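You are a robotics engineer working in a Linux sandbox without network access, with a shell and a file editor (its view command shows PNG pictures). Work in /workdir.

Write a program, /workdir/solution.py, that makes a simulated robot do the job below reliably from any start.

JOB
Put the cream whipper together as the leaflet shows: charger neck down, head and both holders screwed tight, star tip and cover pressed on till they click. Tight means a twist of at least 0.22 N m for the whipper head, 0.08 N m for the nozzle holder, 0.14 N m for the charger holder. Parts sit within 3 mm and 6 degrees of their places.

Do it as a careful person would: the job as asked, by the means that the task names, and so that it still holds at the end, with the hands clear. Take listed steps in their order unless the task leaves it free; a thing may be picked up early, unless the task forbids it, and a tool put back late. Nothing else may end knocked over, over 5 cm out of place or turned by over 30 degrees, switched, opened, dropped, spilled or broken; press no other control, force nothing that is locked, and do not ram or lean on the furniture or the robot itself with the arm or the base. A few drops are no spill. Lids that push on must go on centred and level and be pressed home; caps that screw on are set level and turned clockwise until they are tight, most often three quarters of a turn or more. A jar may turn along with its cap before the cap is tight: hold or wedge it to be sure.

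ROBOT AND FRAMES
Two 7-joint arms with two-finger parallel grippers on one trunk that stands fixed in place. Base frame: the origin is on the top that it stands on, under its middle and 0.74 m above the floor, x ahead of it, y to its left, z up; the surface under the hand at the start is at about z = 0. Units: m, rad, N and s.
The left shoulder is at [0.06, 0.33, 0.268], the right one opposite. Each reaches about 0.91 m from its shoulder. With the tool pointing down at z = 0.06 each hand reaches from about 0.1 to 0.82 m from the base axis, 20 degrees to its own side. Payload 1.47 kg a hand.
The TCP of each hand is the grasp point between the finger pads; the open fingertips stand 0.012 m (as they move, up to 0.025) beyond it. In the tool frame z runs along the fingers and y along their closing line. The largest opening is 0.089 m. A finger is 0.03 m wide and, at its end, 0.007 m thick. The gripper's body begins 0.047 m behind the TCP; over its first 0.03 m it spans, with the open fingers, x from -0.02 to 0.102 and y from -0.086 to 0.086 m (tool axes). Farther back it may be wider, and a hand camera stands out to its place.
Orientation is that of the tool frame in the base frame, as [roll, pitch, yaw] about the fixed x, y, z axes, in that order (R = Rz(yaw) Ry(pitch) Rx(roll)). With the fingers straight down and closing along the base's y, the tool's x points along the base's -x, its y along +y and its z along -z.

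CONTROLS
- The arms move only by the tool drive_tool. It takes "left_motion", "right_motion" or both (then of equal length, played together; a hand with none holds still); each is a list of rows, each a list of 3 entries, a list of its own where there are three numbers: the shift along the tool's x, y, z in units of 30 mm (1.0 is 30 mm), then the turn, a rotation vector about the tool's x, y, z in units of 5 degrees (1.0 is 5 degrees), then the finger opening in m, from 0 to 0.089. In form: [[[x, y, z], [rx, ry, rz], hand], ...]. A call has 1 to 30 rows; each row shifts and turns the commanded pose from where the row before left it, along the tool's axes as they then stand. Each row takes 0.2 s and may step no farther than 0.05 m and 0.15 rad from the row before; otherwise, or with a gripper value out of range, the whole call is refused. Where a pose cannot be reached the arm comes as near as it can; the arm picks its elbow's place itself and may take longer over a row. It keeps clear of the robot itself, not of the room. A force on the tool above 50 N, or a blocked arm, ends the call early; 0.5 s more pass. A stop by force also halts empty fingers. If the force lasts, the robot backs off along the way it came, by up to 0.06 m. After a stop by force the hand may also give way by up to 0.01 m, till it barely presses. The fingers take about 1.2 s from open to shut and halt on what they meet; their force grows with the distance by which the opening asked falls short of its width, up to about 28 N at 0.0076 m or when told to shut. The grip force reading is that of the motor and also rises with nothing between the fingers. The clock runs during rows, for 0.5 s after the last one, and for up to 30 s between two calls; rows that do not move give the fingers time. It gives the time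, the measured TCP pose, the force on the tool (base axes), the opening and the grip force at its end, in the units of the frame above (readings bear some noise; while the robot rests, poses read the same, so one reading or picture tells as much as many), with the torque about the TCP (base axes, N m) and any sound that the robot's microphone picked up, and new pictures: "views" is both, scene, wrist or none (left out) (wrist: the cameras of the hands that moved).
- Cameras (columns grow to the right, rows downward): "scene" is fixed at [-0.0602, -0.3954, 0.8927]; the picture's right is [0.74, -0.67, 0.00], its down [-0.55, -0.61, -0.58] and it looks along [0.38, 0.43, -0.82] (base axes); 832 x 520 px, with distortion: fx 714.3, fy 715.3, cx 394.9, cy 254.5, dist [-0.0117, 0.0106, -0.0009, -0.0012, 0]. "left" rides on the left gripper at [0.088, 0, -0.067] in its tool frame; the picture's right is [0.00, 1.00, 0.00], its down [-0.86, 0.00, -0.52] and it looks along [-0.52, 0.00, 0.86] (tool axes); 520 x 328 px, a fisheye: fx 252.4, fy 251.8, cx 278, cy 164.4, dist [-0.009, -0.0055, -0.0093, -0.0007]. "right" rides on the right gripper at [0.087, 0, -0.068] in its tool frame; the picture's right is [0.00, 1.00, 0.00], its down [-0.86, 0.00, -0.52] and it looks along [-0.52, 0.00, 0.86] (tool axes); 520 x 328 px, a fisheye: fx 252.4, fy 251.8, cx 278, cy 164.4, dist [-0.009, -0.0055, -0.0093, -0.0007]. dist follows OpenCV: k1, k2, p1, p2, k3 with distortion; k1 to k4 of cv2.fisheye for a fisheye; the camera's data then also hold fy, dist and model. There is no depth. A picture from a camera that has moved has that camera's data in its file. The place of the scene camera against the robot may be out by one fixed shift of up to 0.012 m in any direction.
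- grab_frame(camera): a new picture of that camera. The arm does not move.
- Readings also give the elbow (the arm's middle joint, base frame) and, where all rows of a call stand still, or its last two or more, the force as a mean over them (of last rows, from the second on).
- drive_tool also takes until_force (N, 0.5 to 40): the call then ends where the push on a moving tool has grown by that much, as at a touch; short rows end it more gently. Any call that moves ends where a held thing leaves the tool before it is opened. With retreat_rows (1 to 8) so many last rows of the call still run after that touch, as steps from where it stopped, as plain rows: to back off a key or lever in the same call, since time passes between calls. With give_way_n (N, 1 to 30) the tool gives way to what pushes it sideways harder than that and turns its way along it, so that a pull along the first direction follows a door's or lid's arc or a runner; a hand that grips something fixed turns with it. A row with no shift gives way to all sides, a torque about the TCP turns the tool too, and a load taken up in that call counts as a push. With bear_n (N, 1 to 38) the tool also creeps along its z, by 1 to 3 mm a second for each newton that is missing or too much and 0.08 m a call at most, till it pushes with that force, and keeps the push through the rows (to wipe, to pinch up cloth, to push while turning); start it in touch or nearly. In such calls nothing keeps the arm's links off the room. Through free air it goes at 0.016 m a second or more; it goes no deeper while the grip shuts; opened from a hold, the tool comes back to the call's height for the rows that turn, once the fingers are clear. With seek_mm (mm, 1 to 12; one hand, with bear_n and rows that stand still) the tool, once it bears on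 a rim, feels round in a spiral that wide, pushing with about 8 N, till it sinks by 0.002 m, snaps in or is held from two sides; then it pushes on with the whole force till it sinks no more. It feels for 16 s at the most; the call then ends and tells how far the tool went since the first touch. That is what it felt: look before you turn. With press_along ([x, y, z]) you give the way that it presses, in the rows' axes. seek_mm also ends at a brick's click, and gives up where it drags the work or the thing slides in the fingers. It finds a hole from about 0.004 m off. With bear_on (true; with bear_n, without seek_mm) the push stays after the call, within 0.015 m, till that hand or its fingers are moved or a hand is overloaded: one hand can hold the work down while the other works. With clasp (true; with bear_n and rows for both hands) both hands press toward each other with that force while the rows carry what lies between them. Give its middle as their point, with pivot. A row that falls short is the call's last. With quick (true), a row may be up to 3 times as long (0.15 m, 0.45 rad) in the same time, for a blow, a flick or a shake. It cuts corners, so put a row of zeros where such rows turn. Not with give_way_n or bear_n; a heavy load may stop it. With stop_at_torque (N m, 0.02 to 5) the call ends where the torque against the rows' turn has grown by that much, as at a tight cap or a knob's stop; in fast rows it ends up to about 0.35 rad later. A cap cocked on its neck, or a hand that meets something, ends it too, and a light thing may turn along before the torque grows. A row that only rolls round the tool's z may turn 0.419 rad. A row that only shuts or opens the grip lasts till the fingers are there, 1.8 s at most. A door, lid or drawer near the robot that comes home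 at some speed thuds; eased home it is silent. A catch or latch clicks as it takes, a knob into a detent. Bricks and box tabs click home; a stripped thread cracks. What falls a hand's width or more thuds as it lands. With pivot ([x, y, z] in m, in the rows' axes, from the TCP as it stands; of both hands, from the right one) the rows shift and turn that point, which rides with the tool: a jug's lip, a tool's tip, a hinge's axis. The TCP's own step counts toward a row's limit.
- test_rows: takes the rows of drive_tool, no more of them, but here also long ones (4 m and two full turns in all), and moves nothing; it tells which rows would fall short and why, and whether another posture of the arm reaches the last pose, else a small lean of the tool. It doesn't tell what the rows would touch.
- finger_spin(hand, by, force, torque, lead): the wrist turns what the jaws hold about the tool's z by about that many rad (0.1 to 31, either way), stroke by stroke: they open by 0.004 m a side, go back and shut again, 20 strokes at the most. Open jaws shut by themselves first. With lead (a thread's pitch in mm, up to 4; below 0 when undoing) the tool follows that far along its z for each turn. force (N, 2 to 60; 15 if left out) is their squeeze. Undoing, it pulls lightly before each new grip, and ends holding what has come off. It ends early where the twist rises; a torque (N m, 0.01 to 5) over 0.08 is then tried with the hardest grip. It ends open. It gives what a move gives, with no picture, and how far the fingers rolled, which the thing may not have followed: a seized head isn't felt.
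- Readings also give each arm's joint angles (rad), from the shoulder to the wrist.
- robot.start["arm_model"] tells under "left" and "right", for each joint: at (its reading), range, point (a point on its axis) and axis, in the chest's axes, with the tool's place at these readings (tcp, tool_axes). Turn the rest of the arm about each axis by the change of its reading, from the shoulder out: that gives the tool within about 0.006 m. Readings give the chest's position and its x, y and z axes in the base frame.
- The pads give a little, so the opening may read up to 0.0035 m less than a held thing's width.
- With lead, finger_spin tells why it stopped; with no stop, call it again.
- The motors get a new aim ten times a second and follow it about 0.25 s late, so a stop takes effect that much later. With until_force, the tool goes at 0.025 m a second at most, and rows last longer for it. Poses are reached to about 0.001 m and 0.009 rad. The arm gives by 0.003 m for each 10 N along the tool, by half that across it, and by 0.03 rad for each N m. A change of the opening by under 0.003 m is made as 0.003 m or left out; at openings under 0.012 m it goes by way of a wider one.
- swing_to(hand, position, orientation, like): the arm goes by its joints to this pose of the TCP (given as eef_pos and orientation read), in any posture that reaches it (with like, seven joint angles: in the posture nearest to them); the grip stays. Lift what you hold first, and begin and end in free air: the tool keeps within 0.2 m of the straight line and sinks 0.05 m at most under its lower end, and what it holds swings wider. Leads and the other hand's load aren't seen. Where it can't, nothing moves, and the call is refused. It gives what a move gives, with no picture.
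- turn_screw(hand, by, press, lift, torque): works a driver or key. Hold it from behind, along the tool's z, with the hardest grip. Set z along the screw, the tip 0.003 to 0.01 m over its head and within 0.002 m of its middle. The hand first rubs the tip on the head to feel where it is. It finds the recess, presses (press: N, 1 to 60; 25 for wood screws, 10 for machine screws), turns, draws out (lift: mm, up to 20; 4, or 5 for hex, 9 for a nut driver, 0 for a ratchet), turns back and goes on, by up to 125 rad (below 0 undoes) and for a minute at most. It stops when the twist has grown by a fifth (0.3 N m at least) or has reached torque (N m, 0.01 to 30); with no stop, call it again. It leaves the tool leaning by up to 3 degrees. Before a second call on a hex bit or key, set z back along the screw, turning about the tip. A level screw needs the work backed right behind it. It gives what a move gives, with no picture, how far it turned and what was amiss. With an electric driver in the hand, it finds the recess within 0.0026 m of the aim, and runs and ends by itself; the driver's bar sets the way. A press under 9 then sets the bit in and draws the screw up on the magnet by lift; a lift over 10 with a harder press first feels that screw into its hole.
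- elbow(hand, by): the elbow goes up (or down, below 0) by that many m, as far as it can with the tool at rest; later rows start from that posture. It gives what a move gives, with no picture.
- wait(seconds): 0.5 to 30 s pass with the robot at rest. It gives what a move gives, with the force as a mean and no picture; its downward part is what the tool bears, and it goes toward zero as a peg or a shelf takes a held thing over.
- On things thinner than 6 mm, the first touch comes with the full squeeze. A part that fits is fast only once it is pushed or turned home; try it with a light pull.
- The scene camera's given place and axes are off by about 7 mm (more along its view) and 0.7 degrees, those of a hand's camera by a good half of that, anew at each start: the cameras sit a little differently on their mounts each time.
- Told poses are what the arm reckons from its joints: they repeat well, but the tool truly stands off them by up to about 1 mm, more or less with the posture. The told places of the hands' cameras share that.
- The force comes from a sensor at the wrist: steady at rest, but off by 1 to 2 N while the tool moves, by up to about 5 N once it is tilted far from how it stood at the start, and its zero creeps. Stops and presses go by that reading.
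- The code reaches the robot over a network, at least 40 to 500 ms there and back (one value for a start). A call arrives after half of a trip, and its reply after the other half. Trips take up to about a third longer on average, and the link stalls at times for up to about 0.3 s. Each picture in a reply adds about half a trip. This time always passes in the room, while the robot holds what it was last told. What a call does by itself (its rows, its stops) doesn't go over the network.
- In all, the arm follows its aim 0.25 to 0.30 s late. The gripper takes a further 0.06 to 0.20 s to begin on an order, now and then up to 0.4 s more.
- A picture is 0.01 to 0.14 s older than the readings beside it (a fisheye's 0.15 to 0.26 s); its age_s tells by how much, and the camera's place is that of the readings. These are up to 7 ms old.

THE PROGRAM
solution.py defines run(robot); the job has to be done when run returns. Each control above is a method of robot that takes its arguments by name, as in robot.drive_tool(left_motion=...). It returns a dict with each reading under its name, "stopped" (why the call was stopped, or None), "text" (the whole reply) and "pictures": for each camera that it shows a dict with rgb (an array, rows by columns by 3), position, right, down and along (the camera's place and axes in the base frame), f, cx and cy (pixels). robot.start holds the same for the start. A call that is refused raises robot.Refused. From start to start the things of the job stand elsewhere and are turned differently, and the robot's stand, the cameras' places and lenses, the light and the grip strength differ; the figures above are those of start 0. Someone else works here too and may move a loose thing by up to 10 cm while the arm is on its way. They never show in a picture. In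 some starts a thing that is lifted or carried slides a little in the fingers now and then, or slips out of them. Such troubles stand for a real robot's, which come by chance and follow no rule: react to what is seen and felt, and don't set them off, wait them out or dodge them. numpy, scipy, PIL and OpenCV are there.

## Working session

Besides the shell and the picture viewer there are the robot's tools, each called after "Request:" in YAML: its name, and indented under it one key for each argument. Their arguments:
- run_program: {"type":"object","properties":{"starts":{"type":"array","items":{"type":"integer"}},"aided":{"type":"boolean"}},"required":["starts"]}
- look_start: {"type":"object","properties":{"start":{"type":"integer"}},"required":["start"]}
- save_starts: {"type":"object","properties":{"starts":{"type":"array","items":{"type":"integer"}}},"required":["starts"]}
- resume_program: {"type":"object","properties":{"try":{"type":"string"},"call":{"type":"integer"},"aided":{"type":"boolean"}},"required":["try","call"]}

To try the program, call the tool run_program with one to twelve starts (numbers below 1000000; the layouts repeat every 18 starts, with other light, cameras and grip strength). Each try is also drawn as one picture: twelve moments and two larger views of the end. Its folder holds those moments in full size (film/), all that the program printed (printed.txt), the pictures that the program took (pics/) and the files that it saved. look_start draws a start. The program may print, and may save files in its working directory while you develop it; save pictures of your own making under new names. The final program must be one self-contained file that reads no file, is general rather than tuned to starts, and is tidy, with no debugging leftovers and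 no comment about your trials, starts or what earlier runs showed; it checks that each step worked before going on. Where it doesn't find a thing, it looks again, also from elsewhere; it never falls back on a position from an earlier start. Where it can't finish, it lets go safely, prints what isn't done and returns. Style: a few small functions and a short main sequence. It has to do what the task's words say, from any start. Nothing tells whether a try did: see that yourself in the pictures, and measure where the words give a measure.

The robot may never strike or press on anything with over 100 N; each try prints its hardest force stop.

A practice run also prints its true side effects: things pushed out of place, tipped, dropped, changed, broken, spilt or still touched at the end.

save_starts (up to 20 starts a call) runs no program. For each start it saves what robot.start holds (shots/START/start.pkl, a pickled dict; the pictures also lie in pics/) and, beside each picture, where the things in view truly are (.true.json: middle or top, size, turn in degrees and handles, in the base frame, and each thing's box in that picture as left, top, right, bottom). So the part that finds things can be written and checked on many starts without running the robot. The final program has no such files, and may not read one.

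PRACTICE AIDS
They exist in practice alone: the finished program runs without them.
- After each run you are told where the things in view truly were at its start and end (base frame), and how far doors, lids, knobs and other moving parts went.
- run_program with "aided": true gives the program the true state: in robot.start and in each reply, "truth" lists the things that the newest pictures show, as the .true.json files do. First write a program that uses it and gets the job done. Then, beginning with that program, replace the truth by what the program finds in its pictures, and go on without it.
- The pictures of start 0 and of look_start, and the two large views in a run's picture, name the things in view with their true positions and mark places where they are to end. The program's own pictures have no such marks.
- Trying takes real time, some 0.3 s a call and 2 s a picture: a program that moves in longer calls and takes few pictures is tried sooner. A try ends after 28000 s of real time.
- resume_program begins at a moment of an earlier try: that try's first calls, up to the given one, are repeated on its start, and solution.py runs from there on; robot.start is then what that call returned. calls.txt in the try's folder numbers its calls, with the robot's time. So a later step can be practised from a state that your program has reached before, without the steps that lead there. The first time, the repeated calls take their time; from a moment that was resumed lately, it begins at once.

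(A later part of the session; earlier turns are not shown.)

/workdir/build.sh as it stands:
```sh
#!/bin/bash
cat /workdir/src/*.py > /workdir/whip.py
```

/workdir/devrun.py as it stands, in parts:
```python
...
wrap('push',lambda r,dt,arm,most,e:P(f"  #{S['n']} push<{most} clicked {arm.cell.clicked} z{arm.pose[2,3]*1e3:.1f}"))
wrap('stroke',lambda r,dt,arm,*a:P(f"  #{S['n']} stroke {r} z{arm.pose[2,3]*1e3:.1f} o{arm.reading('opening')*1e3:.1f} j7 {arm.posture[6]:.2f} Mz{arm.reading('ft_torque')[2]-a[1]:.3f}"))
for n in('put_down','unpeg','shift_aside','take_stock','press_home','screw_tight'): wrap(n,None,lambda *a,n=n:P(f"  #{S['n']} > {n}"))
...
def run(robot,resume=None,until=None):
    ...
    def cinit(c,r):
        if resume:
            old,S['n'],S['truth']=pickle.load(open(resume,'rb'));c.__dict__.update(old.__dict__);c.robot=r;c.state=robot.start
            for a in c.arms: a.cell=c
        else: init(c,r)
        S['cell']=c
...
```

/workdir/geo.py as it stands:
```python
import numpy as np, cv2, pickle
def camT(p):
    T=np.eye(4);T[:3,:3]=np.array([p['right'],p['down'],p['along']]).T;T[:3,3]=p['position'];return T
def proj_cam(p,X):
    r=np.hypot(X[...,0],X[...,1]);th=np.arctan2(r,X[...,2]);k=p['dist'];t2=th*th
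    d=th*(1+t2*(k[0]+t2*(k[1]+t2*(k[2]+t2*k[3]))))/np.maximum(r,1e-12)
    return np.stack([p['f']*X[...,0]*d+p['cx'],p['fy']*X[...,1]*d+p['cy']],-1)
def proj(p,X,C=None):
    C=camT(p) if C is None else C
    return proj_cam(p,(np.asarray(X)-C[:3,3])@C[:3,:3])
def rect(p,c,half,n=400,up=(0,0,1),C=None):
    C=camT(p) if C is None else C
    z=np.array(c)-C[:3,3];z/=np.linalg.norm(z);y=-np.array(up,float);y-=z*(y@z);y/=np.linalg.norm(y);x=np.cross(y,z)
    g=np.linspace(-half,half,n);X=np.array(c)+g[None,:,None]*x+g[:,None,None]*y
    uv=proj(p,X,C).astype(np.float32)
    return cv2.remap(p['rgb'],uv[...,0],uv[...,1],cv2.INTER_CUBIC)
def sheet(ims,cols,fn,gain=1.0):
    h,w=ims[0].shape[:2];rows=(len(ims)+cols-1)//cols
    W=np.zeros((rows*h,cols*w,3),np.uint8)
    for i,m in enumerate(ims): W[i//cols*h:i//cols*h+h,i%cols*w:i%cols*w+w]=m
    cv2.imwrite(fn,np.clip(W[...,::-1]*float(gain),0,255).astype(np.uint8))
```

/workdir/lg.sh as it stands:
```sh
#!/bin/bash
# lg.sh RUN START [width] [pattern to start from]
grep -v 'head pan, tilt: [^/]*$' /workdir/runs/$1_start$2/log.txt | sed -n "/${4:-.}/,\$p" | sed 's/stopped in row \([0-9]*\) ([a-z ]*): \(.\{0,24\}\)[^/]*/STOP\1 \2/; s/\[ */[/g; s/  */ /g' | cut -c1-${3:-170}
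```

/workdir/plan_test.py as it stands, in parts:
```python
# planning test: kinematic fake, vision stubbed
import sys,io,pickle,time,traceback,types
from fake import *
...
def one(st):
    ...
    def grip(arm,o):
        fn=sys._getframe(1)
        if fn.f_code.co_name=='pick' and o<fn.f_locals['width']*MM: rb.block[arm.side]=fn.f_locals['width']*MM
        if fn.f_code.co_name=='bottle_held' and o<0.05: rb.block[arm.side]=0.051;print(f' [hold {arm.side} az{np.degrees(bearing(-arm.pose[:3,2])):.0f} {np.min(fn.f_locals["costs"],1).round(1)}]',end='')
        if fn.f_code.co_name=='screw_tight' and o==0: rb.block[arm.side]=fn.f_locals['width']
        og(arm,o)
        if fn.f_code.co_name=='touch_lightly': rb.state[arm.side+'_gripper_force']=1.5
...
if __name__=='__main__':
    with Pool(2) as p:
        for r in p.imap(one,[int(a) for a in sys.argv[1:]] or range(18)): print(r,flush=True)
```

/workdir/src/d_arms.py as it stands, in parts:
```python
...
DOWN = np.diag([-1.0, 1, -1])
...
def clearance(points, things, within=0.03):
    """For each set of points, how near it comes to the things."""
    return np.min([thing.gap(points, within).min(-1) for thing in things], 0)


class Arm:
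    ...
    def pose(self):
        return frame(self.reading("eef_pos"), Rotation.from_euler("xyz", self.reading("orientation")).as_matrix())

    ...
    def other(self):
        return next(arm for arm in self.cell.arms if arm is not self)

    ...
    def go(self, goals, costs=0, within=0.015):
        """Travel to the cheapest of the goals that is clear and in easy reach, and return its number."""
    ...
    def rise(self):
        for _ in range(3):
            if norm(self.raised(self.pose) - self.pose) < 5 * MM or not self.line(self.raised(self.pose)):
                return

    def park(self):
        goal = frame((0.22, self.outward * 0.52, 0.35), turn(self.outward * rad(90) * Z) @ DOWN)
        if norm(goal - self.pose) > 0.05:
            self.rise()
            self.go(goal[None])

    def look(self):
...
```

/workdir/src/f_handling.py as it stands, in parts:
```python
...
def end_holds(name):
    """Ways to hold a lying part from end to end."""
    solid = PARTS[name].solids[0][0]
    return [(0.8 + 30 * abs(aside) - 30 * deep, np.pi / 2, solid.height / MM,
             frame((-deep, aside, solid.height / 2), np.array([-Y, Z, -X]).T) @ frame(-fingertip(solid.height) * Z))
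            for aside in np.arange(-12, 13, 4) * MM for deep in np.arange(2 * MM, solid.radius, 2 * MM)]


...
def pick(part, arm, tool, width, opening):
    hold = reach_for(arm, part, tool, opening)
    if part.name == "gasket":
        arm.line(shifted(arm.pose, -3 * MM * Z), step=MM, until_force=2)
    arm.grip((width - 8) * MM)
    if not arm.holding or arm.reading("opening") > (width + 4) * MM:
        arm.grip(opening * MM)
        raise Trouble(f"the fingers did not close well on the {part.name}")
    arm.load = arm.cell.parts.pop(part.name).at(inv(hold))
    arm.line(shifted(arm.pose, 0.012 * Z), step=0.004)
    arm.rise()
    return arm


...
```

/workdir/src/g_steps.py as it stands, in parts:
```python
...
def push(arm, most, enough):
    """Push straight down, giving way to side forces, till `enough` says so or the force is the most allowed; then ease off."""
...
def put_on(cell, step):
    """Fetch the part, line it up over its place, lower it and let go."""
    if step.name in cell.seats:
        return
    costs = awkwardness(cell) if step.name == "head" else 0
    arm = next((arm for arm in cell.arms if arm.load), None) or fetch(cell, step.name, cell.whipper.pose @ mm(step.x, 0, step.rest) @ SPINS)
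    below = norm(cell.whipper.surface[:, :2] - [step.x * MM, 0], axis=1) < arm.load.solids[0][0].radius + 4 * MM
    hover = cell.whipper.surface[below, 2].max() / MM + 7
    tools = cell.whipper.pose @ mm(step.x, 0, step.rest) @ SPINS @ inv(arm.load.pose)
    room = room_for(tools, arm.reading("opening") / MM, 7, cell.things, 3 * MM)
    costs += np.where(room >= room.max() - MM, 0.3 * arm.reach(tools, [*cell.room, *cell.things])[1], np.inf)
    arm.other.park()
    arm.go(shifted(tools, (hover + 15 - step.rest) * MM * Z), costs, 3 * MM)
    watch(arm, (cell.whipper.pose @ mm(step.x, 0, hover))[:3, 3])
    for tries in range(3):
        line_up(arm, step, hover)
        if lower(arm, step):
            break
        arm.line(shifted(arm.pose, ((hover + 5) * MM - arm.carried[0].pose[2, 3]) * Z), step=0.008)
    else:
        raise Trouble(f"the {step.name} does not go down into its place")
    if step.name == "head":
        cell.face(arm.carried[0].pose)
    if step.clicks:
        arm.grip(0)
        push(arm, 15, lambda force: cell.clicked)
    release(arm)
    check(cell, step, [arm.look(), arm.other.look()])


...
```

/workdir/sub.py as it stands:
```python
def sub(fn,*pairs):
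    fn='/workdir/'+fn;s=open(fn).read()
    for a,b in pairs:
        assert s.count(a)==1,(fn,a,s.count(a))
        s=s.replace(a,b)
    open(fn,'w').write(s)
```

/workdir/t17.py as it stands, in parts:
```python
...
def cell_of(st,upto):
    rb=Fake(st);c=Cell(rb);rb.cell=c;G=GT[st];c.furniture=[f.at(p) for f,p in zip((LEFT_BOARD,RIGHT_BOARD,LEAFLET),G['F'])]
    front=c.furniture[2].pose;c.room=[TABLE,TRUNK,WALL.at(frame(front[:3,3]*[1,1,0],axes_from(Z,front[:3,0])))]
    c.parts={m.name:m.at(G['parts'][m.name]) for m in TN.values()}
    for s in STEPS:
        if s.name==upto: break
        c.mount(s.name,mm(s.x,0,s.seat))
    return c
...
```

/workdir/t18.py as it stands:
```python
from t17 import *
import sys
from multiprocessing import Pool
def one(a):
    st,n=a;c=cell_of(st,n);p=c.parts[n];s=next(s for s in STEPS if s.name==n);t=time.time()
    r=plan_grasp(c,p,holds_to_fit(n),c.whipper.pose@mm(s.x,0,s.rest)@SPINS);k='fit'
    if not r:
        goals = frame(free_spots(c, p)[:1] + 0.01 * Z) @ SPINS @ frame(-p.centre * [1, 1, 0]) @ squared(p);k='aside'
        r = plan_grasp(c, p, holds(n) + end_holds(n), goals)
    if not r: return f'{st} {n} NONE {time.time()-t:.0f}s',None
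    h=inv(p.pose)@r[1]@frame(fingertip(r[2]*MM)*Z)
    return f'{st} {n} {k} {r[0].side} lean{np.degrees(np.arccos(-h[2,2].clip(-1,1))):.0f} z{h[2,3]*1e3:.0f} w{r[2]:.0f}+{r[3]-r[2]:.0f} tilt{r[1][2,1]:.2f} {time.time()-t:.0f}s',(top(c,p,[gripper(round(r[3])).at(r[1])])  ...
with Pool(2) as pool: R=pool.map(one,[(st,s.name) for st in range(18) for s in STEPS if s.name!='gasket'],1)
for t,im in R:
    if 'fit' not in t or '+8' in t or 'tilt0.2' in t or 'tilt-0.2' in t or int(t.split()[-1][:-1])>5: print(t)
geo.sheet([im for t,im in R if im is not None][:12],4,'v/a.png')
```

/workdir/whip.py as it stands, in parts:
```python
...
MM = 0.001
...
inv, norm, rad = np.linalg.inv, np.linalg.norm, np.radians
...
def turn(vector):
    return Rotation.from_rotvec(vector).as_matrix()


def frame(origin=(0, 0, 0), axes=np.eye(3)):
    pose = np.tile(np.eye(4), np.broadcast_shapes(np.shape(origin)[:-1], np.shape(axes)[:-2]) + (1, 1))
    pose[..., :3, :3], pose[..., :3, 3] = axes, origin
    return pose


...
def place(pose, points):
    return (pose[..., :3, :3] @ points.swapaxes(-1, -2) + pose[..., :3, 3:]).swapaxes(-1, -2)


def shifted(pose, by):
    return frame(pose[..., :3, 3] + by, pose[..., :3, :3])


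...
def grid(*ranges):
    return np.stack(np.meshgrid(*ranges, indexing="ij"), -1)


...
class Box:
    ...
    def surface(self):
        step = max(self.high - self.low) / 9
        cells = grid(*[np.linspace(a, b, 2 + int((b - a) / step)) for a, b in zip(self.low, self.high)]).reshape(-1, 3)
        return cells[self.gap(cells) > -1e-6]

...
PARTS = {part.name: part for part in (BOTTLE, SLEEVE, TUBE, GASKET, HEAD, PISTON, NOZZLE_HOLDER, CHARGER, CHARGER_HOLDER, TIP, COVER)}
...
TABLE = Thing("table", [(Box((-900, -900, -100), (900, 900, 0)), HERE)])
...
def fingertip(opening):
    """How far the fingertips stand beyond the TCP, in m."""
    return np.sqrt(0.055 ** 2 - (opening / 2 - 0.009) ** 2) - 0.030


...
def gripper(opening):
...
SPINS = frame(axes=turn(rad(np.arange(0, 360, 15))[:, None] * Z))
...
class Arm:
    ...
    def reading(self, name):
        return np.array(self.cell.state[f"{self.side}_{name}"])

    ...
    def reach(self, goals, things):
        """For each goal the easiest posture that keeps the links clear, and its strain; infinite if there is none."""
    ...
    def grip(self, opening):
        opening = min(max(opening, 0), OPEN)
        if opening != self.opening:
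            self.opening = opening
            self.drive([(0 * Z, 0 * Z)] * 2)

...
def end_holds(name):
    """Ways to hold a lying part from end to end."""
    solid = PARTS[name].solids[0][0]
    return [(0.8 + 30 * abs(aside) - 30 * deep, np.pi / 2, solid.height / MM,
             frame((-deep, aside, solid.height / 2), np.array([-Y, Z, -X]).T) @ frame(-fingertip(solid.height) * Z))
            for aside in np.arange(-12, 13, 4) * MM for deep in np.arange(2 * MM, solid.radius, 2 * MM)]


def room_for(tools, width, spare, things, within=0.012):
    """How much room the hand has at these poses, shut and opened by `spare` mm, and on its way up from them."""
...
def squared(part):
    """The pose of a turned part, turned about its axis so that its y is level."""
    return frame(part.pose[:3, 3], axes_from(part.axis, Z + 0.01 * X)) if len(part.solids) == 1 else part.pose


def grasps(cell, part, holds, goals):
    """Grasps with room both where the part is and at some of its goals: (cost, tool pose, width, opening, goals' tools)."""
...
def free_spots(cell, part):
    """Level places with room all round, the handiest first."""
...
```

```bash
cd /workdir && OMP_NUM_THREADS=1 OPENBLAS_NUM_THREADS=1 timeout 500 python3 plan_test.py 6 8 2>&1 | cut -c1-420 | grep -v 'hold left' | tail -22
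```

```text
/workdir/whip.py:786: UserWarning: Gimbal lock detected. Setting third angle to zero since it is not possible to uniquely determine all angles.
  self.cell.state = getattr(self.cell.robot, control)(**arguments)
== 6 cpu 48 calls 639 t 1181
   sleeve: (r lean0 z33 w7+16 2s) 166s cpu3
   measuring tube: (l lean0 z38 w29+16 1s) 214s cpu2
   gasket: (none 0s) (l lean0 z-9 w43+16 0s) (l lean30 z9 w7+16 0s) 332s cpu4
   piston: (r lean0 z26 w10+16 1s) 600s cpu2
   charger: (r lean0 z41 w18+16 0s) 891s cpu1
   star tip: (l lean90 z11 w19+16 1s) <run:1584>fit_part:1553>press_home:1443>park:949>park:882>go:865>route1 left 3s n0 park [ 1.1  1.  -0.1  1.  -0.6  2.7 -0.6]>[-0.2 -0.9 -0.4  2.3 -0.3  1.7 -2. ] route4 left 19s n0 park [ 1.1  1.  -0.1  1.  -0.6  2.7 -0.6]>[-0.2 -0.9 -0.4  2.3 -0.3  1.7 -2. ]

/workdir/whip.py:786: UserWarning: Gimbal lock detected. Setting third angle to zero since it is not possible to uniquely determine all angles.
  self.cell.state = getattr(self.cell.robot, control)(**arguments)
== 8 cpu 52 calls 722 t 1322
   sleeve: (l lean0 z33 w7+16 2s) 165s cpu4 route1 right 0s n0 watch [-0.2 -0.9 -0.4  2.3 -0.3  1.7 -2. ]>[ 1.1  0.1  0.3  2.2 -0.5  1.1 -0.8]
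   measuring tube: (l lean75 z54 w29+16 3s) 221s cpu4
   gasket: (none 0s) (l lean0 z-9 w43+16 0s) (l lean30 z9 w7+16 0s) 340s cpu6 route1 right 1s n0 watch [-0.2 -0.9 -0.4  2.3 -0.3  1.7 -2. ]>[ 0.9 -0.6  0.4  2.8 -0.4  0.5 -2. ] route1 right 1s n0 watch [-0.2 -0.9 -0.4  2.3 -0.3  1.7 -2. ]>[ 0.9 -0.5  0.4  2.9 -0.4  0.5 -1.9]
   piston: (r lean0 z26 w10+16 1s) 595s cpu3
   charger: (r lean0 z41 w18+16 0s) 873s cpu1
   star tip: (l lean60 z-1 w19+16 2s) 1208s cpu6
   cover: (r lean90 z17 w20+16 0s) 1316s cpu3The whipper is put together.
```

```bash
cd /workdir && python3 - <<'EOF'
from sub import sub
sub('src/d_arms.py',
('''    def park(self):
        goal = frame((0.22, self.outward * 0.52, 0.35), turn(self.outward * rad(90) * Z) @ DOWN)
        if norm(goal - self.pose) > 0.05:
            self.rise()
            self.go(goal[None])
''','''    def park(self, first=True):
        """Go out of the way; after the other arm, if that one bars the way."""
        goal = frame((0.22, self.outward * 0.52, 0.35), turn(self.outward * rad(90) * Z) @ DOWN)
        if norm(goal - self.pose) > 0.05:
            self.rise()
            try:
                self.go(goal[None])
            except Trouble:
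                if not first:
                    raise
                self.other.park(first=False)
                self.park(first=False)
'''))
EOF
./build.sh; cat > t19.py <<'EOF'
from t17 import *
c=cell_of(0,'star tip');part=c.parts['star tip'];ground=[TABLE,*c.furniture[:2]];near=[t for t in(*c.room,*c.things) if t is not part and t not in ground]
print(c.furniture[2].pose[:3,3],part.pose[:3,3])
for cost,lean,width,hold in end_holds('star tip')[:12]:
    tools=squared(part)@SPINS@hold;tools=tools[(tools[:,2,2]<-0.4)&(np.abs(tools[:,2,1])<0.33)]
    print(np.round(hold[:3,3]*1e3),np.round(1e3*clearance(place(tools,gripper(round(width)).surface[:230]),ground),1),np.round(1e3*room_for(tools,width,8,near),1))
EOF
python3 t19.py
```

```text
[ 0.53 -0.07 -0.  ] [ 0.53 -0.26  0.01]
[ 22. -12.  18.] [ -4.4  -0.4   2.5   2.2   2.1 -18.4 -14.5  -9.2  -4.3] [ 2.7 -1.5 -2.  -2.  -2.   0.4 -0.4  3.4  2.9]
[ 20. -12.  18.] [ -3.1  -1.5   0.8   0.8   1.1 -19.4 -15.9 -10.9  -4.8] [ 1.6 -1.9 -2.  -2.  -1.9 -0.4 -0.4  1.7  1.5]
[ 18. -12.  18.] [ -4.4  -3.   -1.   -0.6   0.2 -20.4 -17.3 -12.7  -6.8] [ 0.5 -1.3 -1.9 -2.  -2.  -0.4 -0.4 -0.   0. ]
[ 16. -12.  18.] [ -3.1  -4.4  -2.7  -2.   -0.8 -21.4 -18.7 -14.4  -8.7] [ 0.5 -0.7 -2.  -2.  -2.  -1.9 -1.1 -1.  -0.9]
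[22. -8. 18.] [ -3.9  -0.3   0.4  -0.7  -1.3 -14.9 -11.7  -7.3  -3.3] [-0.5 -1.7 -2.  -2.  -2.   0.2 -0.2  1.8  0.5]
[20. -8. 18.] [ -3.1  -1.7  -1.3  -2.   -2.3 -16.  -13.1  -9.   -3.9] [-0.8 -1.1 -1.9 -2.  -1.9 -0.2 -0.2  0.  -0.3]
[18. -8. 18.] [ -3.9  -3.   -3.   -3.4  -3.3 -17.  -14.5 -10.7  -5.8] [-0.8 -1.1 -2.  -2.  -2.  -0.  -0.3 -1.2 -1.8]
[16. -8. 18.] [ -3.1  -4.4  -4.7  -4.8  -4.3 -18.  -15.9 -12.4  -7.7] [-1.8 -1.8 -2.  -2.  -2.  -1.9 -1.8 -1.8 -1.4]
[22. -4. 18.] [ -1.5  -0.2  -1.6  -3.5  -4.8 -11.5  -8.9  -5.3  -2.3] [-1.8 -1.3 -2.  -2.  -2.  -0.  -0.4  0.1 -1.4]
[20. -4. 18.] [ -1.6  -2.   -3.3  -4.9  -5.8 -12.5 -10.3  -7.   -2.9] [-1.6 -1.9 -2.  -1.9 -2.  -0.2  0.  -1.1 -1.2]
[18. -4. 18.] [ -1.5  -3.   -5.   -6.3  -6.7 -13.5 -11.7  -8.8  -4.8] [-1.8 -1.9 -2.  -2.  -2.  -0.  -1.  -1.9 -1.6]
[16. -4. 18.] [ -2.3  -4.9  -6.7  -7.6  -7.7 -14.6 -13.2 -10.5  -6.7] [-1.8 -1.8 -1.9 -2.  -2.  -1.8 -1.9 -1.9 -1.7]
```

```bash
cd /workdir && sed -i "s/end_holds('star tip')\[:12\]/end_holds('star tip')[-8::2]/" t19.py && cat >> t19.py <<'EOF'
goals = frame(free_spots(c, part)[:1] + 0.01 * Z) @ SPINS @ frame(-part.centre * [1, 1, 0]) @ squared(part)
for cost,o in grasps(c,part,end_holds('star tip'),goals):
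    for k in o: print(k[0],k[1][:3,2],k[1][:3,0],k[2:4],[a.reach(np.array([k[1],shifted(k[1],CRUISE*Z)]),[*c.room,*c.things])[1] for a in c.arms])
EOF
python3 t19.py
```

```text
[ 0.53 -0.07 -0.  ] [ 0.53 -0.26  0.01]
[22.  8. 18.] [  3.5  -2.3  -7.6 -12.  -15.1  -1.3  -0.6   0.5   2. ] [-1.8 -1.9 -2.  -2.  -2.  -0.4 -0.4 -1.9 -1.9]
[18.  8. 18.] [ -0.5  -6.1 -11.  -14.7 -17.1  -3.3  -3.4  -2.9  -1.8] [-1.8 -2.  -2.  -2.  -2.  -0.1 -1.7 -1.8 -1.9]
[22. 12. 18.] [  3.5  -3.4  -9.6 -14.8 -18.6   2.1   2.2   2.5   3. ] [-1.9 -2.  -2.  -2.  -2.  -0.4 -0.4 -1.7 -2. ]
[18. 12. 18.] [ -0.5  -7.2 -13.  -17.6 -20.5   0.1  -0.6  -1.   -0.8] [-1.9 -2.  -2.  -2.  -2.  -0.1 -1.7 -1.8 -2. ]
```

```bash
cd /workdir && python3 - <<'EOF'
from sub import sub
sub('src/f_handling.py',
('''    """Ways to hold a lying part from end to end."""
    solid = PARTS[name].solids[0][0]
    return [(0.8 + 30 * abs(aside) - 30 * deep, np.pi / 2, solid.height / MM,
             frame((-deep, aside, solid.height / 2), np.array([-Y, Z, -X]).T) @ frame(-fingertip(solid.height) * Z))
            for aside in np.arange(-12, 13, 4) * MM for deep in np.arange(2 * MM, solid.radius, 2 * MM)]
''','''    """Ways to hold a lying part from end to end, square to it or a little askew."""
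    solid, found = PARTS[name].solids[0][0], []
    for tilt, skew in grid(rad([0, 8, -8]), rad([0, 12, -12, 24, -24])).reshape(-1, 2):
        axes = np.array([-Y, Z, -X]).T @ turn([tilt, 0, skew])
        low, high = np.percentile(solid.surface @ axes[:, 1], [0, 100]) + [-MM, MM]
        for aside, deep in grid(np.arange(-12, 13, 4) * MM, np.arange(2 * MM, solid.radius, 2 * MM)).reshape(-1, 2):
            middle = solid.height / 2 * Z @ axes
            tool = frame(axes @ [middle[0] + aside, (low + high) / 2, middle[2] + deep - fingertip(high - low)], axes)
            found.append((0.8 + 30 * (abs(aside) - deep) + 2 * abs(skew) + abs(tilt), np.pi / 2, (high - low) / MM - 2, tool))
    return found
'''),
('''    arm.grip((width - 8) * MM)
    if not arm.holding or arm.reading("opening") > (width + 4) * MM:
''','''    arm.grip(0)
    if not arm.holding or not -7 < arm.reading("opening") / MM - width < 4:
'''))
sub('src/g_steps.py',('''        arm.grip(0)
        push(arm, 15''','''        push(arm, 15'''))
EOF
./build.sh; sed -i 's/for st in range(18) for s in STEPS if s.name!=.gasket.\]/for st in (0,5,7,12) for s in STEPS if s.name=="star tip"]/' t18.py; OMP_NUM_THREADS=1 OPENBLAS_NUM_THREADS=1 python3 t18.py
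```

```text
0 star tip aside right lean90 z19 w38+16 tilt-0.13 18s
5 star tip aside left lean98 z19 w37+16 tilt0.00 5s
7 star tip aside right lean90 z18 w36+16 tilt-0.07 10s
12 star tip aside right lean98 z19 w37+16 tilt-0.02 5s
```

View /workdir/v/a.png

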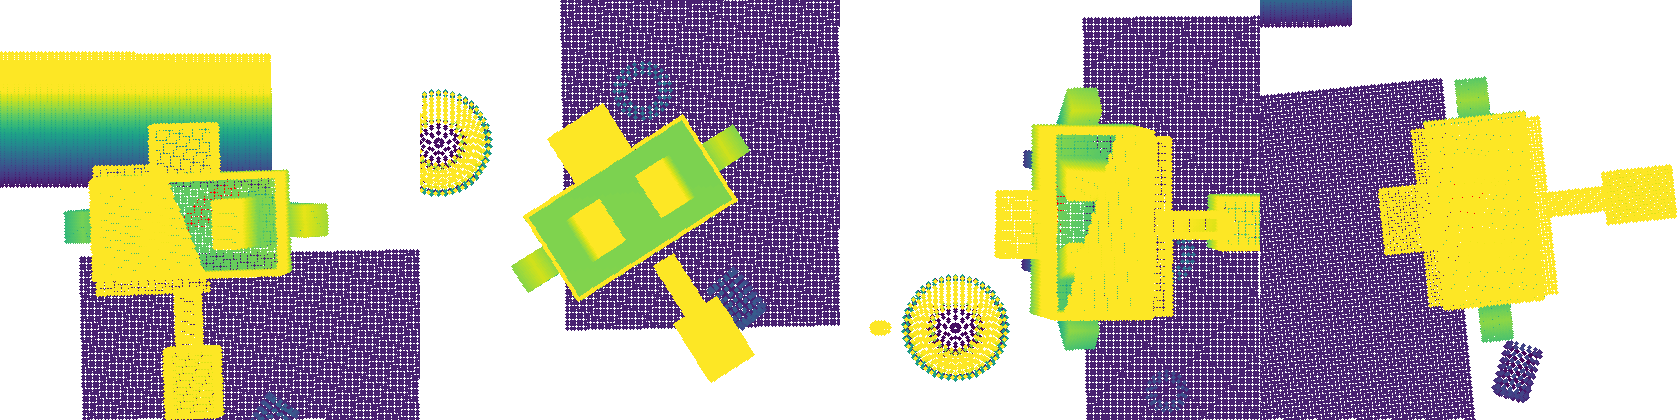

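```bash
cd /workdir && sed -i 's/with Pool(2) as p/with Pool(int(os.environ.get("NP",2))) as p/; s/^import sys,io/import os,warnings;warnings.simplefilter("ignore")\nimport sys,io/' plan_test.py && sed -i "s/if fn.f_code.co_name=='pick' and o<fn.f_locals\['width'\]\*MM/if fn.f_code.co_name=='pick' and o==0/" plan_test.py && sed -i "s/            for a in c.arms: a.cell=c/            for a in c.arms: a.cell=c;a.__dict__.setdefault('barred',[])/; s/j7 {arm.posture\[6\]:.2f} Mz/roll {arm.roll(arm.posture):.2f} Mz/" devrun.py && (NP=1 OMP_NUM_THREADS=1 OPENBLAS_NUM_THREADS=1 nohup python3 plan_test.py > o1.txt 2>&1 &) ; cat > solution.py <<'EOF'
import sys; sys.path.insert(0,'/workdir')
import devrun
def run(robot): devrun.run(robot,resume='/workdir/runs/039_start1/ck_head.pkl')
EOF
```

```text
(no output)
```

Request:
resume_program:
  try: "039_start1"
  call: 261
  aided: true

```text
start 1: the program ran to its end; ended at 1966 s after 1047 calls; force stops 0; side effects: none; picture: runs/045_start1/film.png
truly, at the start (base frame, m): whipper bottle middle [0.321, 0.056, 0.059], turned -78.0 degrees; grip sleeve middle [0.474, 0.204, 0.032], turned -178.0 degrees; measuring tube middle [0.224, 0.198, 0.034], turned 117.0 degrees; gasket middle [0.42, 0.294, 0.022], turned 85.0 degrees; valve piston middle [0.235, -0.183, 0.028], turned -86.0 degrees; cream charger middle [0.234, -0.277, 0.033], turned 122.0 degrees; whipper head middle [0.376, 0.217, 0.038], turned 98.0 degrees; nozzle holder middle [0.474, -0.107, 0.021], turned 138.0 degrees; charger holder middle [0.301, -0.212, 0.024], turned -171.0 degrees; star tip middle [0.403, -0.074, 0.017], turned -108.0 degrees; tip cover middle [0.465, -0.249, 0.019], turned -97.0 degrees; drying board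 middle [0.347, -0.159, 0.019], turned -89.0 degrees; leaflet middle [0.63, 0.03, 0.133], turned -90.0 degrees; drying board middle [0.361, 0.248, 0.012], turned -95.0 degrees
truly, at the end (base frame, m): whipper bottle middle [0.323, 0.052, 0.059], turned -77.0 degrees; grip sleeve middle [0.323, 0.052, 0.034], turned 170.0 degrees; whipper head middle [0.317, 0.044, 0.135], turned 144.0 degrees; nozzle holder middle [0.337, 0.041, 0.173], turned -65.0 degrees; charger holder middle [0.311, 0.06, 0.182], turned 47.0 degrees; star tip middle [0.337, 0.041, 0.202], turned -126.0 degrees; tip cover middle [0.337, 0.041, 0.211], turned -23.0 degrees
```

```bash
cd /workdir; ./lg.sh 045 1 190 | head -150
```

```text
=== head #261 t0 wall0
 note head 0.51 at[376.2 217.1 38.5] err[0.2 0.1 0.5] tilt0/0
 #270 review head cpu1
 plan head left lean0 z15 w57+16 cpu0
 #275 sight head 0.53 d[-0.1 0.2 0. ] err[0.1 0.3 0.5] tilt0/0
 #280 picked head o58.0
 #288 sight whipper 0.57 d[-0.7 -1.3 0. ] err[-0. -1.3 0. ] tilt0/0
 #288 line_up head 0.48 d[-0. 0.6 -0.6] err[0.6 0.7 0.8] tilt0/0 | whipper 0.62 d[0.3 0.3 0. ] err[0.2 -0.9 0. ] tilt0/0 rel[1.3 1.3 154.1] tilt0.5
 #293 line_up head 0.47 d[-0.2 1.1 -0.2] err[0.2 0.6 0.8] tilt0/0 | whipper 0.62 d[0.1 -0.2 0. ] err[0.3 -1.1 0. ] tilt0/0 rel[-0.4 -0.8 139.1] tilt0.2
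 #298 line_up head 0.48 d[-0.2 0.9 -0.1] err[0.5 0.7 0.2] tilt0/0 | whipper 0.62 d[0.1 0.2 0. ] err[0.4 -0.9 0. ] tilt0/0 rel[-0.2 0.2 138.5] tilt0.2
 #299 421s lower drive l {'until_force': 3} p[321.3 55.5 149.5] F[0.5 0.6 0.1] Mz-0.020 o58.0 g27 j7 1.82 STOP19 the force on the tool ch
 #299 lower True z112.8 F[0.5 0.6 0.1]
 #305 inspect head 0.54 d[0.2 0.9 0.5] err[-0.1 0.1 0.5] tilt1/0 | whipper 0.67 d[0.3 -0.7 0. ] err[-0.3 -0.6 0. ] tilt0/0 rel[-0.2 -0.2 112.8] tilt0.6
 #305 > screw_tight
 #315 sight whipper 0.41 d[0.7 0.8 0. ] err[0.3 0.2 0. ] tilt0/0
 #323 sight whipper 0.52 d[-1.1 -1.2 0. ] err[-0.8 -1. 0. ] tilt0/0
 #327 stroke False z152.9 o57.7 roll 2.51 Mz0.000
 #334 sight whipper 0.49 d[0. -0. 0.] err[-0.8 -1.1 0. ] tilt0/0
 #338 stroke False z150.9 o58.0 roll 2.52 Mz0.030
 #345 sight whipper 0.52 d[-0.1 0. 0. ] err[-0.9 -1.1 0. ] tilt0/0
 #350 stroke False z149.6 o57.7 roll 2.60 Mz0.050
 #357 sight whipper 0.43 d[0.2 -0.4 0. ] err[0.3 -1.5 0. ] tilt0/0
 #366 stroke True z148.1 o58.0 roll 2.39 Mz0.510
 #389 inspect head 0.48 d[-0.1 0.3 -0.2] err[0.9 0.8 1.2] tilt0/0 | whipper 0.67 d[0.3 1.2 0. ] err[0.6 0.8 0. ] tilt0/0 rel[-0. 0.1 107.4] tilt0.3
=== piston #389 t605 wall1153
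 note piston 0.62 at[233.8 -184.2 28.2] err[-1.2 -1.2 0.2] tilt1/0
 #404 review piston cpu0
 plan piston left lean0 z26 w10+16 cpu1
 #413 sight piston 0.47 d[1.5 1.4 0. ] err[0.3 0.2 0.2] tilt1/0
 #418 picked piston o9.9
 #427 sight whipper 0.38 d[-0. -0.1 0. ] err[0.5 0.7 0. ] tilt0/0
 #427 line_up piston 0.43 d[-1.9 -0.3 1.3] err[-1.4 -1.8 1.6] tilt2/2 | whipper 0.52 d[-0.6 -1. 0. ] err[-0.1 -0.3 0. ] tilt0/0 rel[-18.9 1.4 185.6] tilt2.4
 #432 line_up piston 0.35 d[-2.3 -0.8 -1.2] err[-0.5 -2.2 -9.6] tilt5/4 | whipper 0.52 d[0.2 0. 0. ] err[0.1 -0.3 0. ] tilt0/0 rel[-17.3 1.9 158.5] tilt5.2
 #437 line_up piston 0.23 d[-1.8 0.1 0.7] err[0.6 -0.4 -14. ] tilt3/1 | whipper 0.53 d[-0.2 -0.1 0. ] err[-0. -0.3 0. ] tilt0/0 rel[-17.2 -1.2 165. ] tilt2.9
 #437 TROUBLE the piston is not made out over the whipper <run>fit_part>put_on>line_up>
Trouble with the piston: the piston is not made out over the whipper.
 #437 > take_stock
 note bottle 0.54 at[314.9 45.4 82.8] err[-0.8 -0.9 0.5] tilt0/0
 note star tip 0.55 at[401.4 -76.7 16.7] err[-1.6 -2.7 -0.3] tilt102/99
 #455 review bottle cpu9
 #467 sight whipper 0.47 d[0.7 1.4 0. ] err[-0.1 0.6 0. ] tilt0/0
 #467 line_up piston 0.51 d[0.2 -0.4 -0.4] err[0.5 -0.8 1.6] tilt2/2 | whipper 0.51 d[0.2 -0.2 0. ] err[0.2 0.3 0. ] tilt0/0 rel[-19.3 1.7 195.6] tilt1.9
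 #472 line_up piston 0.38 d[0.3 0.9 -0.4] err[0.7 0.5 8.1] tilt2/2 | whipper 0.51 d[0. -0.1 0. ] err[0.2 0.3 0. ] tilt0/0 rel[-16.1 0. 176.1] tilt2.0
 #477 line_up piston 0.34 d[0.3 0.7 -0.3] err[0.2 0.6 8.4] tilt1/4 | whipper 0.52 d[-0. 0.2 -0. ] err[0.1 0.5 0. ] tilt0/0 rel[-17.8 0.5 169.4] tilt1.3
 #478 739s lower drive l {'until_force': 3} p[336.2 45.6 191.8] F[-0.9 1.8 0.1] Mz-0.010 o9.9 g28 j7 -2.39 STOP16 the force on the tool ch
 #479 740s lower drive l {'until_force': 3} p[336.2 45.7 191.8] F[-0.9 1.8 0.2] Mz-0.010 o9.9 g28 j7 -2.39 STOP3 the force on the tool ch
 #480 742s lower drive l {'until_force': 3} p[336.2 45.8 191.8] F[-1. 1.5 0.2] Mz-0.020 o9.9 g28 j7 -2.39 STOP3 the force on the tool ch
 #480 lower False z148.5 F[-1. 1.5 0.2]
 #485 sight whipper 0.47 d[0.5 0.3 -0. ] err[-0.4 0.8 0. ] tilt0/0
 #485 line_up piston 0.40 d[0.3 0.3 -0.3] err[0.2 0.6 7.7] tilt1/3 | whipper 0.54 d[0.2 -0.5 0. ] err[-0.2 0.3 0. ] tilt0/0 rel[-17.9 -0. 174.7] tilt0.6
 #490 line_up piston 0.36 d[0.2 -0.3 -0.3] err[0.4 -0.9 8.3] tilt0/4 | whipper 0.53 d[0.1 -0.1 0. ] err[-0.2 0.2 0. ] tilt0/0 rel[-18.4 0.5 169.3] tilt0.3
 #495 line_up piston 0.34 d[0.3 0.8 -0.3] err[0.5 0.3 8. ] tilt2/4 | whipper 0.53 d[-0.2 0.2 0. ] err[-0.3 0.4 0. ] tilt0/0 rel[-16.8 -0.5 169. ] tilt2.0
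 #500 line_up piston 0.37 d[1. -0.9 0.5] err[0.7 -1.4 8.9] tilt2/5 | whipper 0.55 d[0.2 0. 0. ] err[-0.2 0.4 0. ] tilt0/0 rel[-19.5 0.2 170.9] tilt2.4
 #505 line_up piston 0.37 d[1. -0.8 0.5] err[0.7 -1.5 8.7] tilt2/6 | whipper 0.54 d[-0.1 -0. 0. ] err[-0.3 0.4 0. ] tilt0/0 rel[-17.3 1. 169.7] tilt1.8
 #510 line_up piston 0.33 d[-0.1 -0.6 0.1] err[0.1 -2.2 1.3] tilt1/6 | whipper 0.54 d[0. -0. 0.] err[-0.3 0.4 0. ] tilt0/0 rel[-18.1 0.2 161.3] tilt0.7
 #511 TROUBLE the piston cannot be lined up <run>fit_part>put_on>line_up>
Trouble with the piston: the piston cannot be lined up.
 #511 > take_stock
 note bottle 0.54 at[315.2 45.6 82.7] err[-1.3 -0.9 0.5] tilt0/0
 note star tip 0.56 at[401.6 -76.9 16.6] err[-1.4 -2.9 -0.4] tilt101/99
 #528 review bottle cpu9
 #528 > put_down
 #532 809s put_down drive l {'until_force': 3} p[236.1 421.5 52. ] F[-0.5 0.5 -0.2] Mz-0.010 o9.9 g28 j7 1.69 STOP14 the force on the tool ch
 note piston 0.58 at[230.8 421.6 18.9] err[-0.2 0.6 -0.1] tilt0/0
 #549 review piston cpu0
 plan piston left lean15 z22 w10+16 cpu7
 #554 sight piston 0.51 d[-1.2 -0.8 0. ] err[-1.4 -0.2 -0.1] tilt0/0
 #559 picked piston o9.9
 route1 right cpu1 n0 watch
 route1 right cpu0 n0 watch
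 route1 right cpu1 n0 watch
 #568 sight whipper 0.49 d[1. 1.3 0. ] err[-0.3 0.4 0. ] tilt0/0
 #568 line_up piston 0.52 d[1.1 1.1 0.4] err[-0.5 -1. 1.5] tilt2/0 | whipper 0.55 d[-0.4 -0.4 0. ] err[-0.7 0. 0. ] tilt0/0 rel[-18.4 0.5 186.5] tilt1.6
 #573 line_up piston 0.51 d[-0.6 -0.2 -0.3] err[-0.4 -0.9 1.3] tilt1/1 | whipper 0.54 d[0. 0. 0.] err[-0.6 0. 0. ] tilt0/0 rel[-18.7 1.3 169.3] tilt0.7
 #578 line_up piston 0.49 d[0.4 0.6 -0.1] err[0.8 -0.3 1.2] tilt1/1 | whipper 0.54 d[-0. 0.1 0. ] err[-0.7 0.1 0. ] tilt0/0 rel[-18.4 -1.4 169.2] tilt0.9
 #583 line_up piston 0.46 d[-1. -0.4 -0.4] err[0.7 -0.6 1.2] tilt3/0 | whipper 0.54 d[-0. -0.2 0. ] err[-0.7 -0.1 0. ] tilt0/0 rel[-17.5 1. 169.2] tilt2.6
 #588 line_up piston 0.54 d[-0.8 -0.2 0. ] err[-0.4 -0.6 2.2] tilt0/2 | whipper 0.54 d[-0.1 0.1 0. ] err[-0.9 0.1 0. ] tilt0/0 rel[-17.2 0.9 170.2] tilt0.4
 #593 line_up piston 0.48 d[-0.9 -0.1 0.1] err[-0.1 -0.7 2.1] tilt0/3 | whipper 0.53 d[0.1 0.1 0. ] err[-0.8 0.1 0. ] tilt0/0 rel[-17.5 -0.5 169.1] tilt0.3
 #594 892s lower drive l {'until_force': 3} p[336.4 41.8 188. ] F[-1.1 0.1 0.7] Mz-0.040 o9.9 g28 j7 0.26 STOP20 the force on the tool ch
 #595 893s lower drive l {'until_force': 3} p[336.5 41.7 188. ] F[-1.4 0.5 0.9] Mz-0.040 o9.9 g28 j7 0.26 STOP3 the force on the tool ch
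 #596 894s lower drive l {'until_force': 3} p[336.5 41.6 188. ] F[-1.4 0.5 0.4] Mz-0.050 o9.9 g28 j7 0.26 STOP3 the force on the tool ch
 #596 lower True z143.6 F[-1.4 0.5 0.4]
 #602 inspect piston 0.44 d[-0.8 -0.4 -1.6] err[-0.8 -0.1 -0.5] tilt1/0 | whipper 0.54 d[0.1 -0.1 0. ] err[-0.7 0. 0. ] tilt0/0 rel[-18.1 -0.2 139.5] tilt0.6
 #602 > press_home
=== nozzle holder #602 t898 wall1694
 note nozzle holder 0.50 at[469.9 -110.5 21.3] err[-2.1 -0.5 1.3] tilt88/89
 #615 review nozzle holder cpu0
 plan nozzle holder right lean75 z15 w22+16 cpu0
 #620 sight nozzle holder 0.42 d[-0.7 -0.8 0. ] err[-2.8 -1.2 1.3] tilt88/89
 #625 picked nozzle holder o22.9
 #636 sight whipper 0.38 d[0.2 -0. 0. ] err[-0.5 0. 0. ] tilt0/0
 #636 line_up nozzle holder 0.46 d[0.8 0.4 -0.3] err[1.3 -1.1 0.6] tilt1/1 | whipper 0.50 d[0.5 0.3 0. ] err[0.1 0.3 0. ] tilt0/0 rel[-15.7 0.3 199.6] tilt0.7
 #641 line_up nozzle holder 0.51 d[-0.4 1.7 0.2] err[0.3 0.3 1.5] tilt0/1 | whipper 0.52 d[0.2 -0.1 -0. ] err[0.2 0.2 0. ] tilt0/0 rel[-16.6 0.4 185.5] tilt0.4
 #646 line_up nozzle holder 0.42 d[0.6 0.6 -0.6] err[1.4 -1.2 1. ] tilt1/0 | whipper 0.52 d[0. 0.2 0. ] err[0.2 0.3 0. ] tilt0/0 rel[-19. 0.1 184. ] tilt0.8
 #651 line_up nozzle holder 0.44 d[0.6 0.6 -0.6] err[0.4 -1. 1. ] tilt0/1 | whipper 0.52 d[-0. -0.1 0. ] err[0.2 0.3 0. ] tilt0/0 rel[-17.6 -0.1 185. ] tilt0.1
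 #652 959s lower drive r {'until_force': 3} p[352. 33.3 184.4] F[-2.1 -0.9 -0.4] Mz-0.130 o22.9 g28 j7 0.68 STOP16 the force on the tool ch
 #653 960s lower drive r {'until_force': 3} p[352.3 33.3 183. ] F[-1.5 -0.5 0. ] Mz-0.180 o22.9 g28 j7 0.68 STOP3 the force on the tool ch
 #653 lower True z161.0 F[-1.5 -0.5 0. ]
 #659 inspect nozzle holder 0.42 d[0.5 0.8 0.1] err[0.7 -0.1 0.3] tilt2/0 | whipper 0.54 d[-1.2 1.1 0. ] err[0. 0.4 0. ] tilt0/0 rel[-18.8 -0.3 160.3] tilt2.1
 #659 > screw_tight
 #670 sight whipper 0.51 d[0.5 0.7 0. ] err[0.5 1.1 0. ] tilt0/0
 #678 sight whipper 0.45 d[-2.2 -1. 0. ] err[-1.7 0. 0. ] tilt0/0
 #682 stroke False z201.0 o22.9 roll 2.52 Mz0.020
 #689 sight whipper 0.43 d[0.5 -0.4 -0. ] err[-1.1 -0.4 0. ] tilt0/0
 #693 stroke False z200.0 o22.9 roll 2.52 Mz0.000
 #700 sight whipper 0.44 d[0.3 -0.1 0. ] err[-0.9 -0.5 0. ] tilt0/0
 #704 stroke False z198.7 o22.9 roll 2.52 Mz0.020
 #711 sight whipper 0.44 d[-0.1 0.7 0. ] err[-1. 0.2 0. ] tilt0/0
 #718 stroke True z196.5 o22.9 roll 0.97 Mz0.140
 #740 inspect nozzle holder 0.47 d[0. -0. -0.1] err[0.3 0.5 0.7] tilt1/0 | whipper 0.58 d[0.7 0.8 0. ] err[-0.3 1. 0. ] tilt0/0 rel[-18.4 0.2 154.7] tilt1.2
=== charger #740 t1131 wall2433
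 note charger 0.54 at[232.2 -276.8 33. ] err[-1.8 0.2 0. ] tilt0/0
 #755 review charger cpu0
 plan charger left lean0 z41 w18+16 cpu0
 #764 sight charger 0.66 d[1.9 0.3 0. ] err[0.1 0.5 0. ] tilt0/0
 #769 picked charger o17.9
 route1 right cpu2 n0 watch
 #780 sight whipper 0.35 d[0.3 -1.4 0. ] err[0. -0.4 0. ] tilt0/0
 #780 line_up charger 0.65 d[-1.1 -0.6 -2.5] err[-0. -0.8 0.4] tilt1/1 | whipper 0.50 d[-0.7 -0.1 0. ] err[-0.7 -0.6 0. ] tilt0/0 rel[14.2 0.2 187. ] tilt1.0
 #785 line_up charger 0.58 d[-1.1 -0.4 -2.1] err[-0.7 -0.6 0.8] tilt0/0 | whipper 0.50 d[-0.1 -0.1 0. ] err[-0.8 -0.7 0. ] tilt0/0 rel[14.1 -0.7 171.4] tilt0.5
 #790 line_up charger 0.58 d[-1.3 -0.3 -2.2] err[-0.2 -0.3 0.6] tilt0/1 | whipper 0.50 d[0. 0.1 0. ] err[-0.8 -0.6 0. ] tilt0/0 rel[14.1 -0.2 171.2] tilt0.1
 #791 1209s lower drive l {'until_force': 3} p[308.7 63.2 206.3] F[-1.1 0.6 0.2] Mz-0.020 o17.9 g28 j7 0.24 STOP23 the force on the tool ch
 #791 lower True z140.6 F[-1.1 0.6 0.2]
 #797 inspect charger 0.62 d[-1. -0.1 1.1] err[-1.2 -1.4 0.3] tilt2/0 | whipper 0.50 d[0. -0. 0.] err[-0.8 -0.6 0. ] tilt0/0 rel[13.8 0.6 139.9] tilt1.7
 #797 > press_home
=== charger holder #797 t1214 wall2537
 note charger holder 0.85 at[298.8 -210.5 25.5] err[-1.2 -0.5 1.5] tilt89/90
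 #812 review charger holder cpu0
 plan charger holder left lean75 z51 w30+16 cpu0
 #820 sight charger holder 0.65 d[1.5 0.6 0. ] err[0.3 0.1 1.5] tilt89/90
 #825 picked charger holder o29.9
 #836 sight whipper 0.48 d[-0.8 0.4 0. ] err[-1.6 -0.2 0. ] tilt0/0
 #836 line_up charger holder 0.65 d[0.2 -0.1 0.5] err[1.1 -0.8 0.8] tilt3/1 | whipper 0.50 d[0.2 -0.1 0. ] err[-1.4 -0.4 0. ] tilt0/0 rel[15.5 3.4 227.9] tilt3.4
 #841 line_up charger holder 0.61 d[0.6 0.2 0. ] err[0.2 -0.4 0.8] tilt3/4 | whipper 0.49 d[0.5 0.1 0. ] err[-0.9 -0.3 0. ] tilt0/0 rel[14. -0.3 211.8] tilt3.0
 #846 line_up charger holder 0.64 d[0.8 0.1 0.3] err[0.8 -0.4 0.6] tilt1/3 | whipper 0.48 d[0.2 -0. 0. ] err[-0.7 -0.3 0. ] tilt0/0 rel[13.9 -0.3 211.6] tilt1.0
 #847 1290s lower drive l {'until_force': 3} p[326.1 67. 221.8] F[-0.4 -0.3 1.8] Mz-0.040 o29.9 g28 j7 0.54 STOP26 the force on the tool ch
 #848 1291s lower drive l {'until_force': 3} p[326.1 67. 221.8] F[-0.3 -0.4 1.9] Mz-0.070 o29.9 g27 j7 0.54 STOP3 the force on the tool ch
 #849 1292s lower drive l {'until_force': 3} p[326.1 66.9 221.8] F[-0.4 -0.1 1.8] Mz-0.010 o29.9 g28 j7 0.54 STOP3 the force on the tool ch
 #849 lower False z165.1 F[-0.4 -0.1 1.8]
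 #854 sight whipper 0.47 d[-0.9 -0. 0. ] err[-1.6 -0.3 0. ] tilt0/0
 #854 line_up charger holder 0.63 d[0.5 0.1 0.3] err[-0.1 -0.8 0.8] tilt1/3 | whipper 0.49 d[0.6 -0.2 0. ] err[-1.1 -0.5 0. ] tilt0/0 rel[15.9 0.1 216.8] tilt0.8
 #859 line_up charger holder 0.65 d[0.6 0.1 0.4] err[0.5 -0.9 1.3] tilt0/2 | whipper 0.48 d[0.1 0.2 0. ] err[-0.9 -0.3 0. ] tilt0/0 rel[14.4 -0.3 212.3] tilt0.5
 #860 1306s lower drive l {'until_force': 3} p[328.6 67.2 221.6] F[-0.2 -0.2 2. ] Mz-0.050 o29.9 g28 j7 0.53 STOP25 the force on the tool ch
 #861 1307s lower drive l {'until_force': 3} p[328.6 67.2 221.6] F[-0.3 -0.2 1.9] Mz-0.030 o29.9 g28 j7 0.53 STOP3 the force on the tool ch
 #862 1308s lower drive l {'until_force': 3} p[328.7 67.2 221.6] F[-0.3 0. 1.9] Mz-0.030 o29.9 g28 j7 0.53 STOP3 the force on the tool ch
 #862 lower False z165.6 F[-0.3 0. 1.9]
 #867 sight whipper 0.47 d[-0.7 -0.1 0. ] err[-1.6 -0.4 0. ] tilt0/0
 #867 line_up charger holder 0.64 d[0.4 0.1 0.1] err[0.3 -0.8 0.7] tilt0/2 | whipper 0.48 d[0.5 -0.2 0. ] err[-1.1 -0.6 0. ] tilt0/0 rel[13.8 -1.2 215.7] tilt0.4
 #872 line_up charger holder 0.64 d[0.7 0.1 0.4] err[-0. -0.4 1.1] tilt0/1 | whipper 0.49 d[0.3 0.3 -0. ] err[-0.9 -0.3 0. ] tilt0/0 rel[14.2 -0.6 212.1] tilt0.3
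 #873 1322s lower drive l {'until_force': 3} p[329.6 67.4 221.2] F[-0.1 0. 1.9] Mz-0.010 o29.9 g28 j7 0.53 STOP25 the force on the tool ch
```

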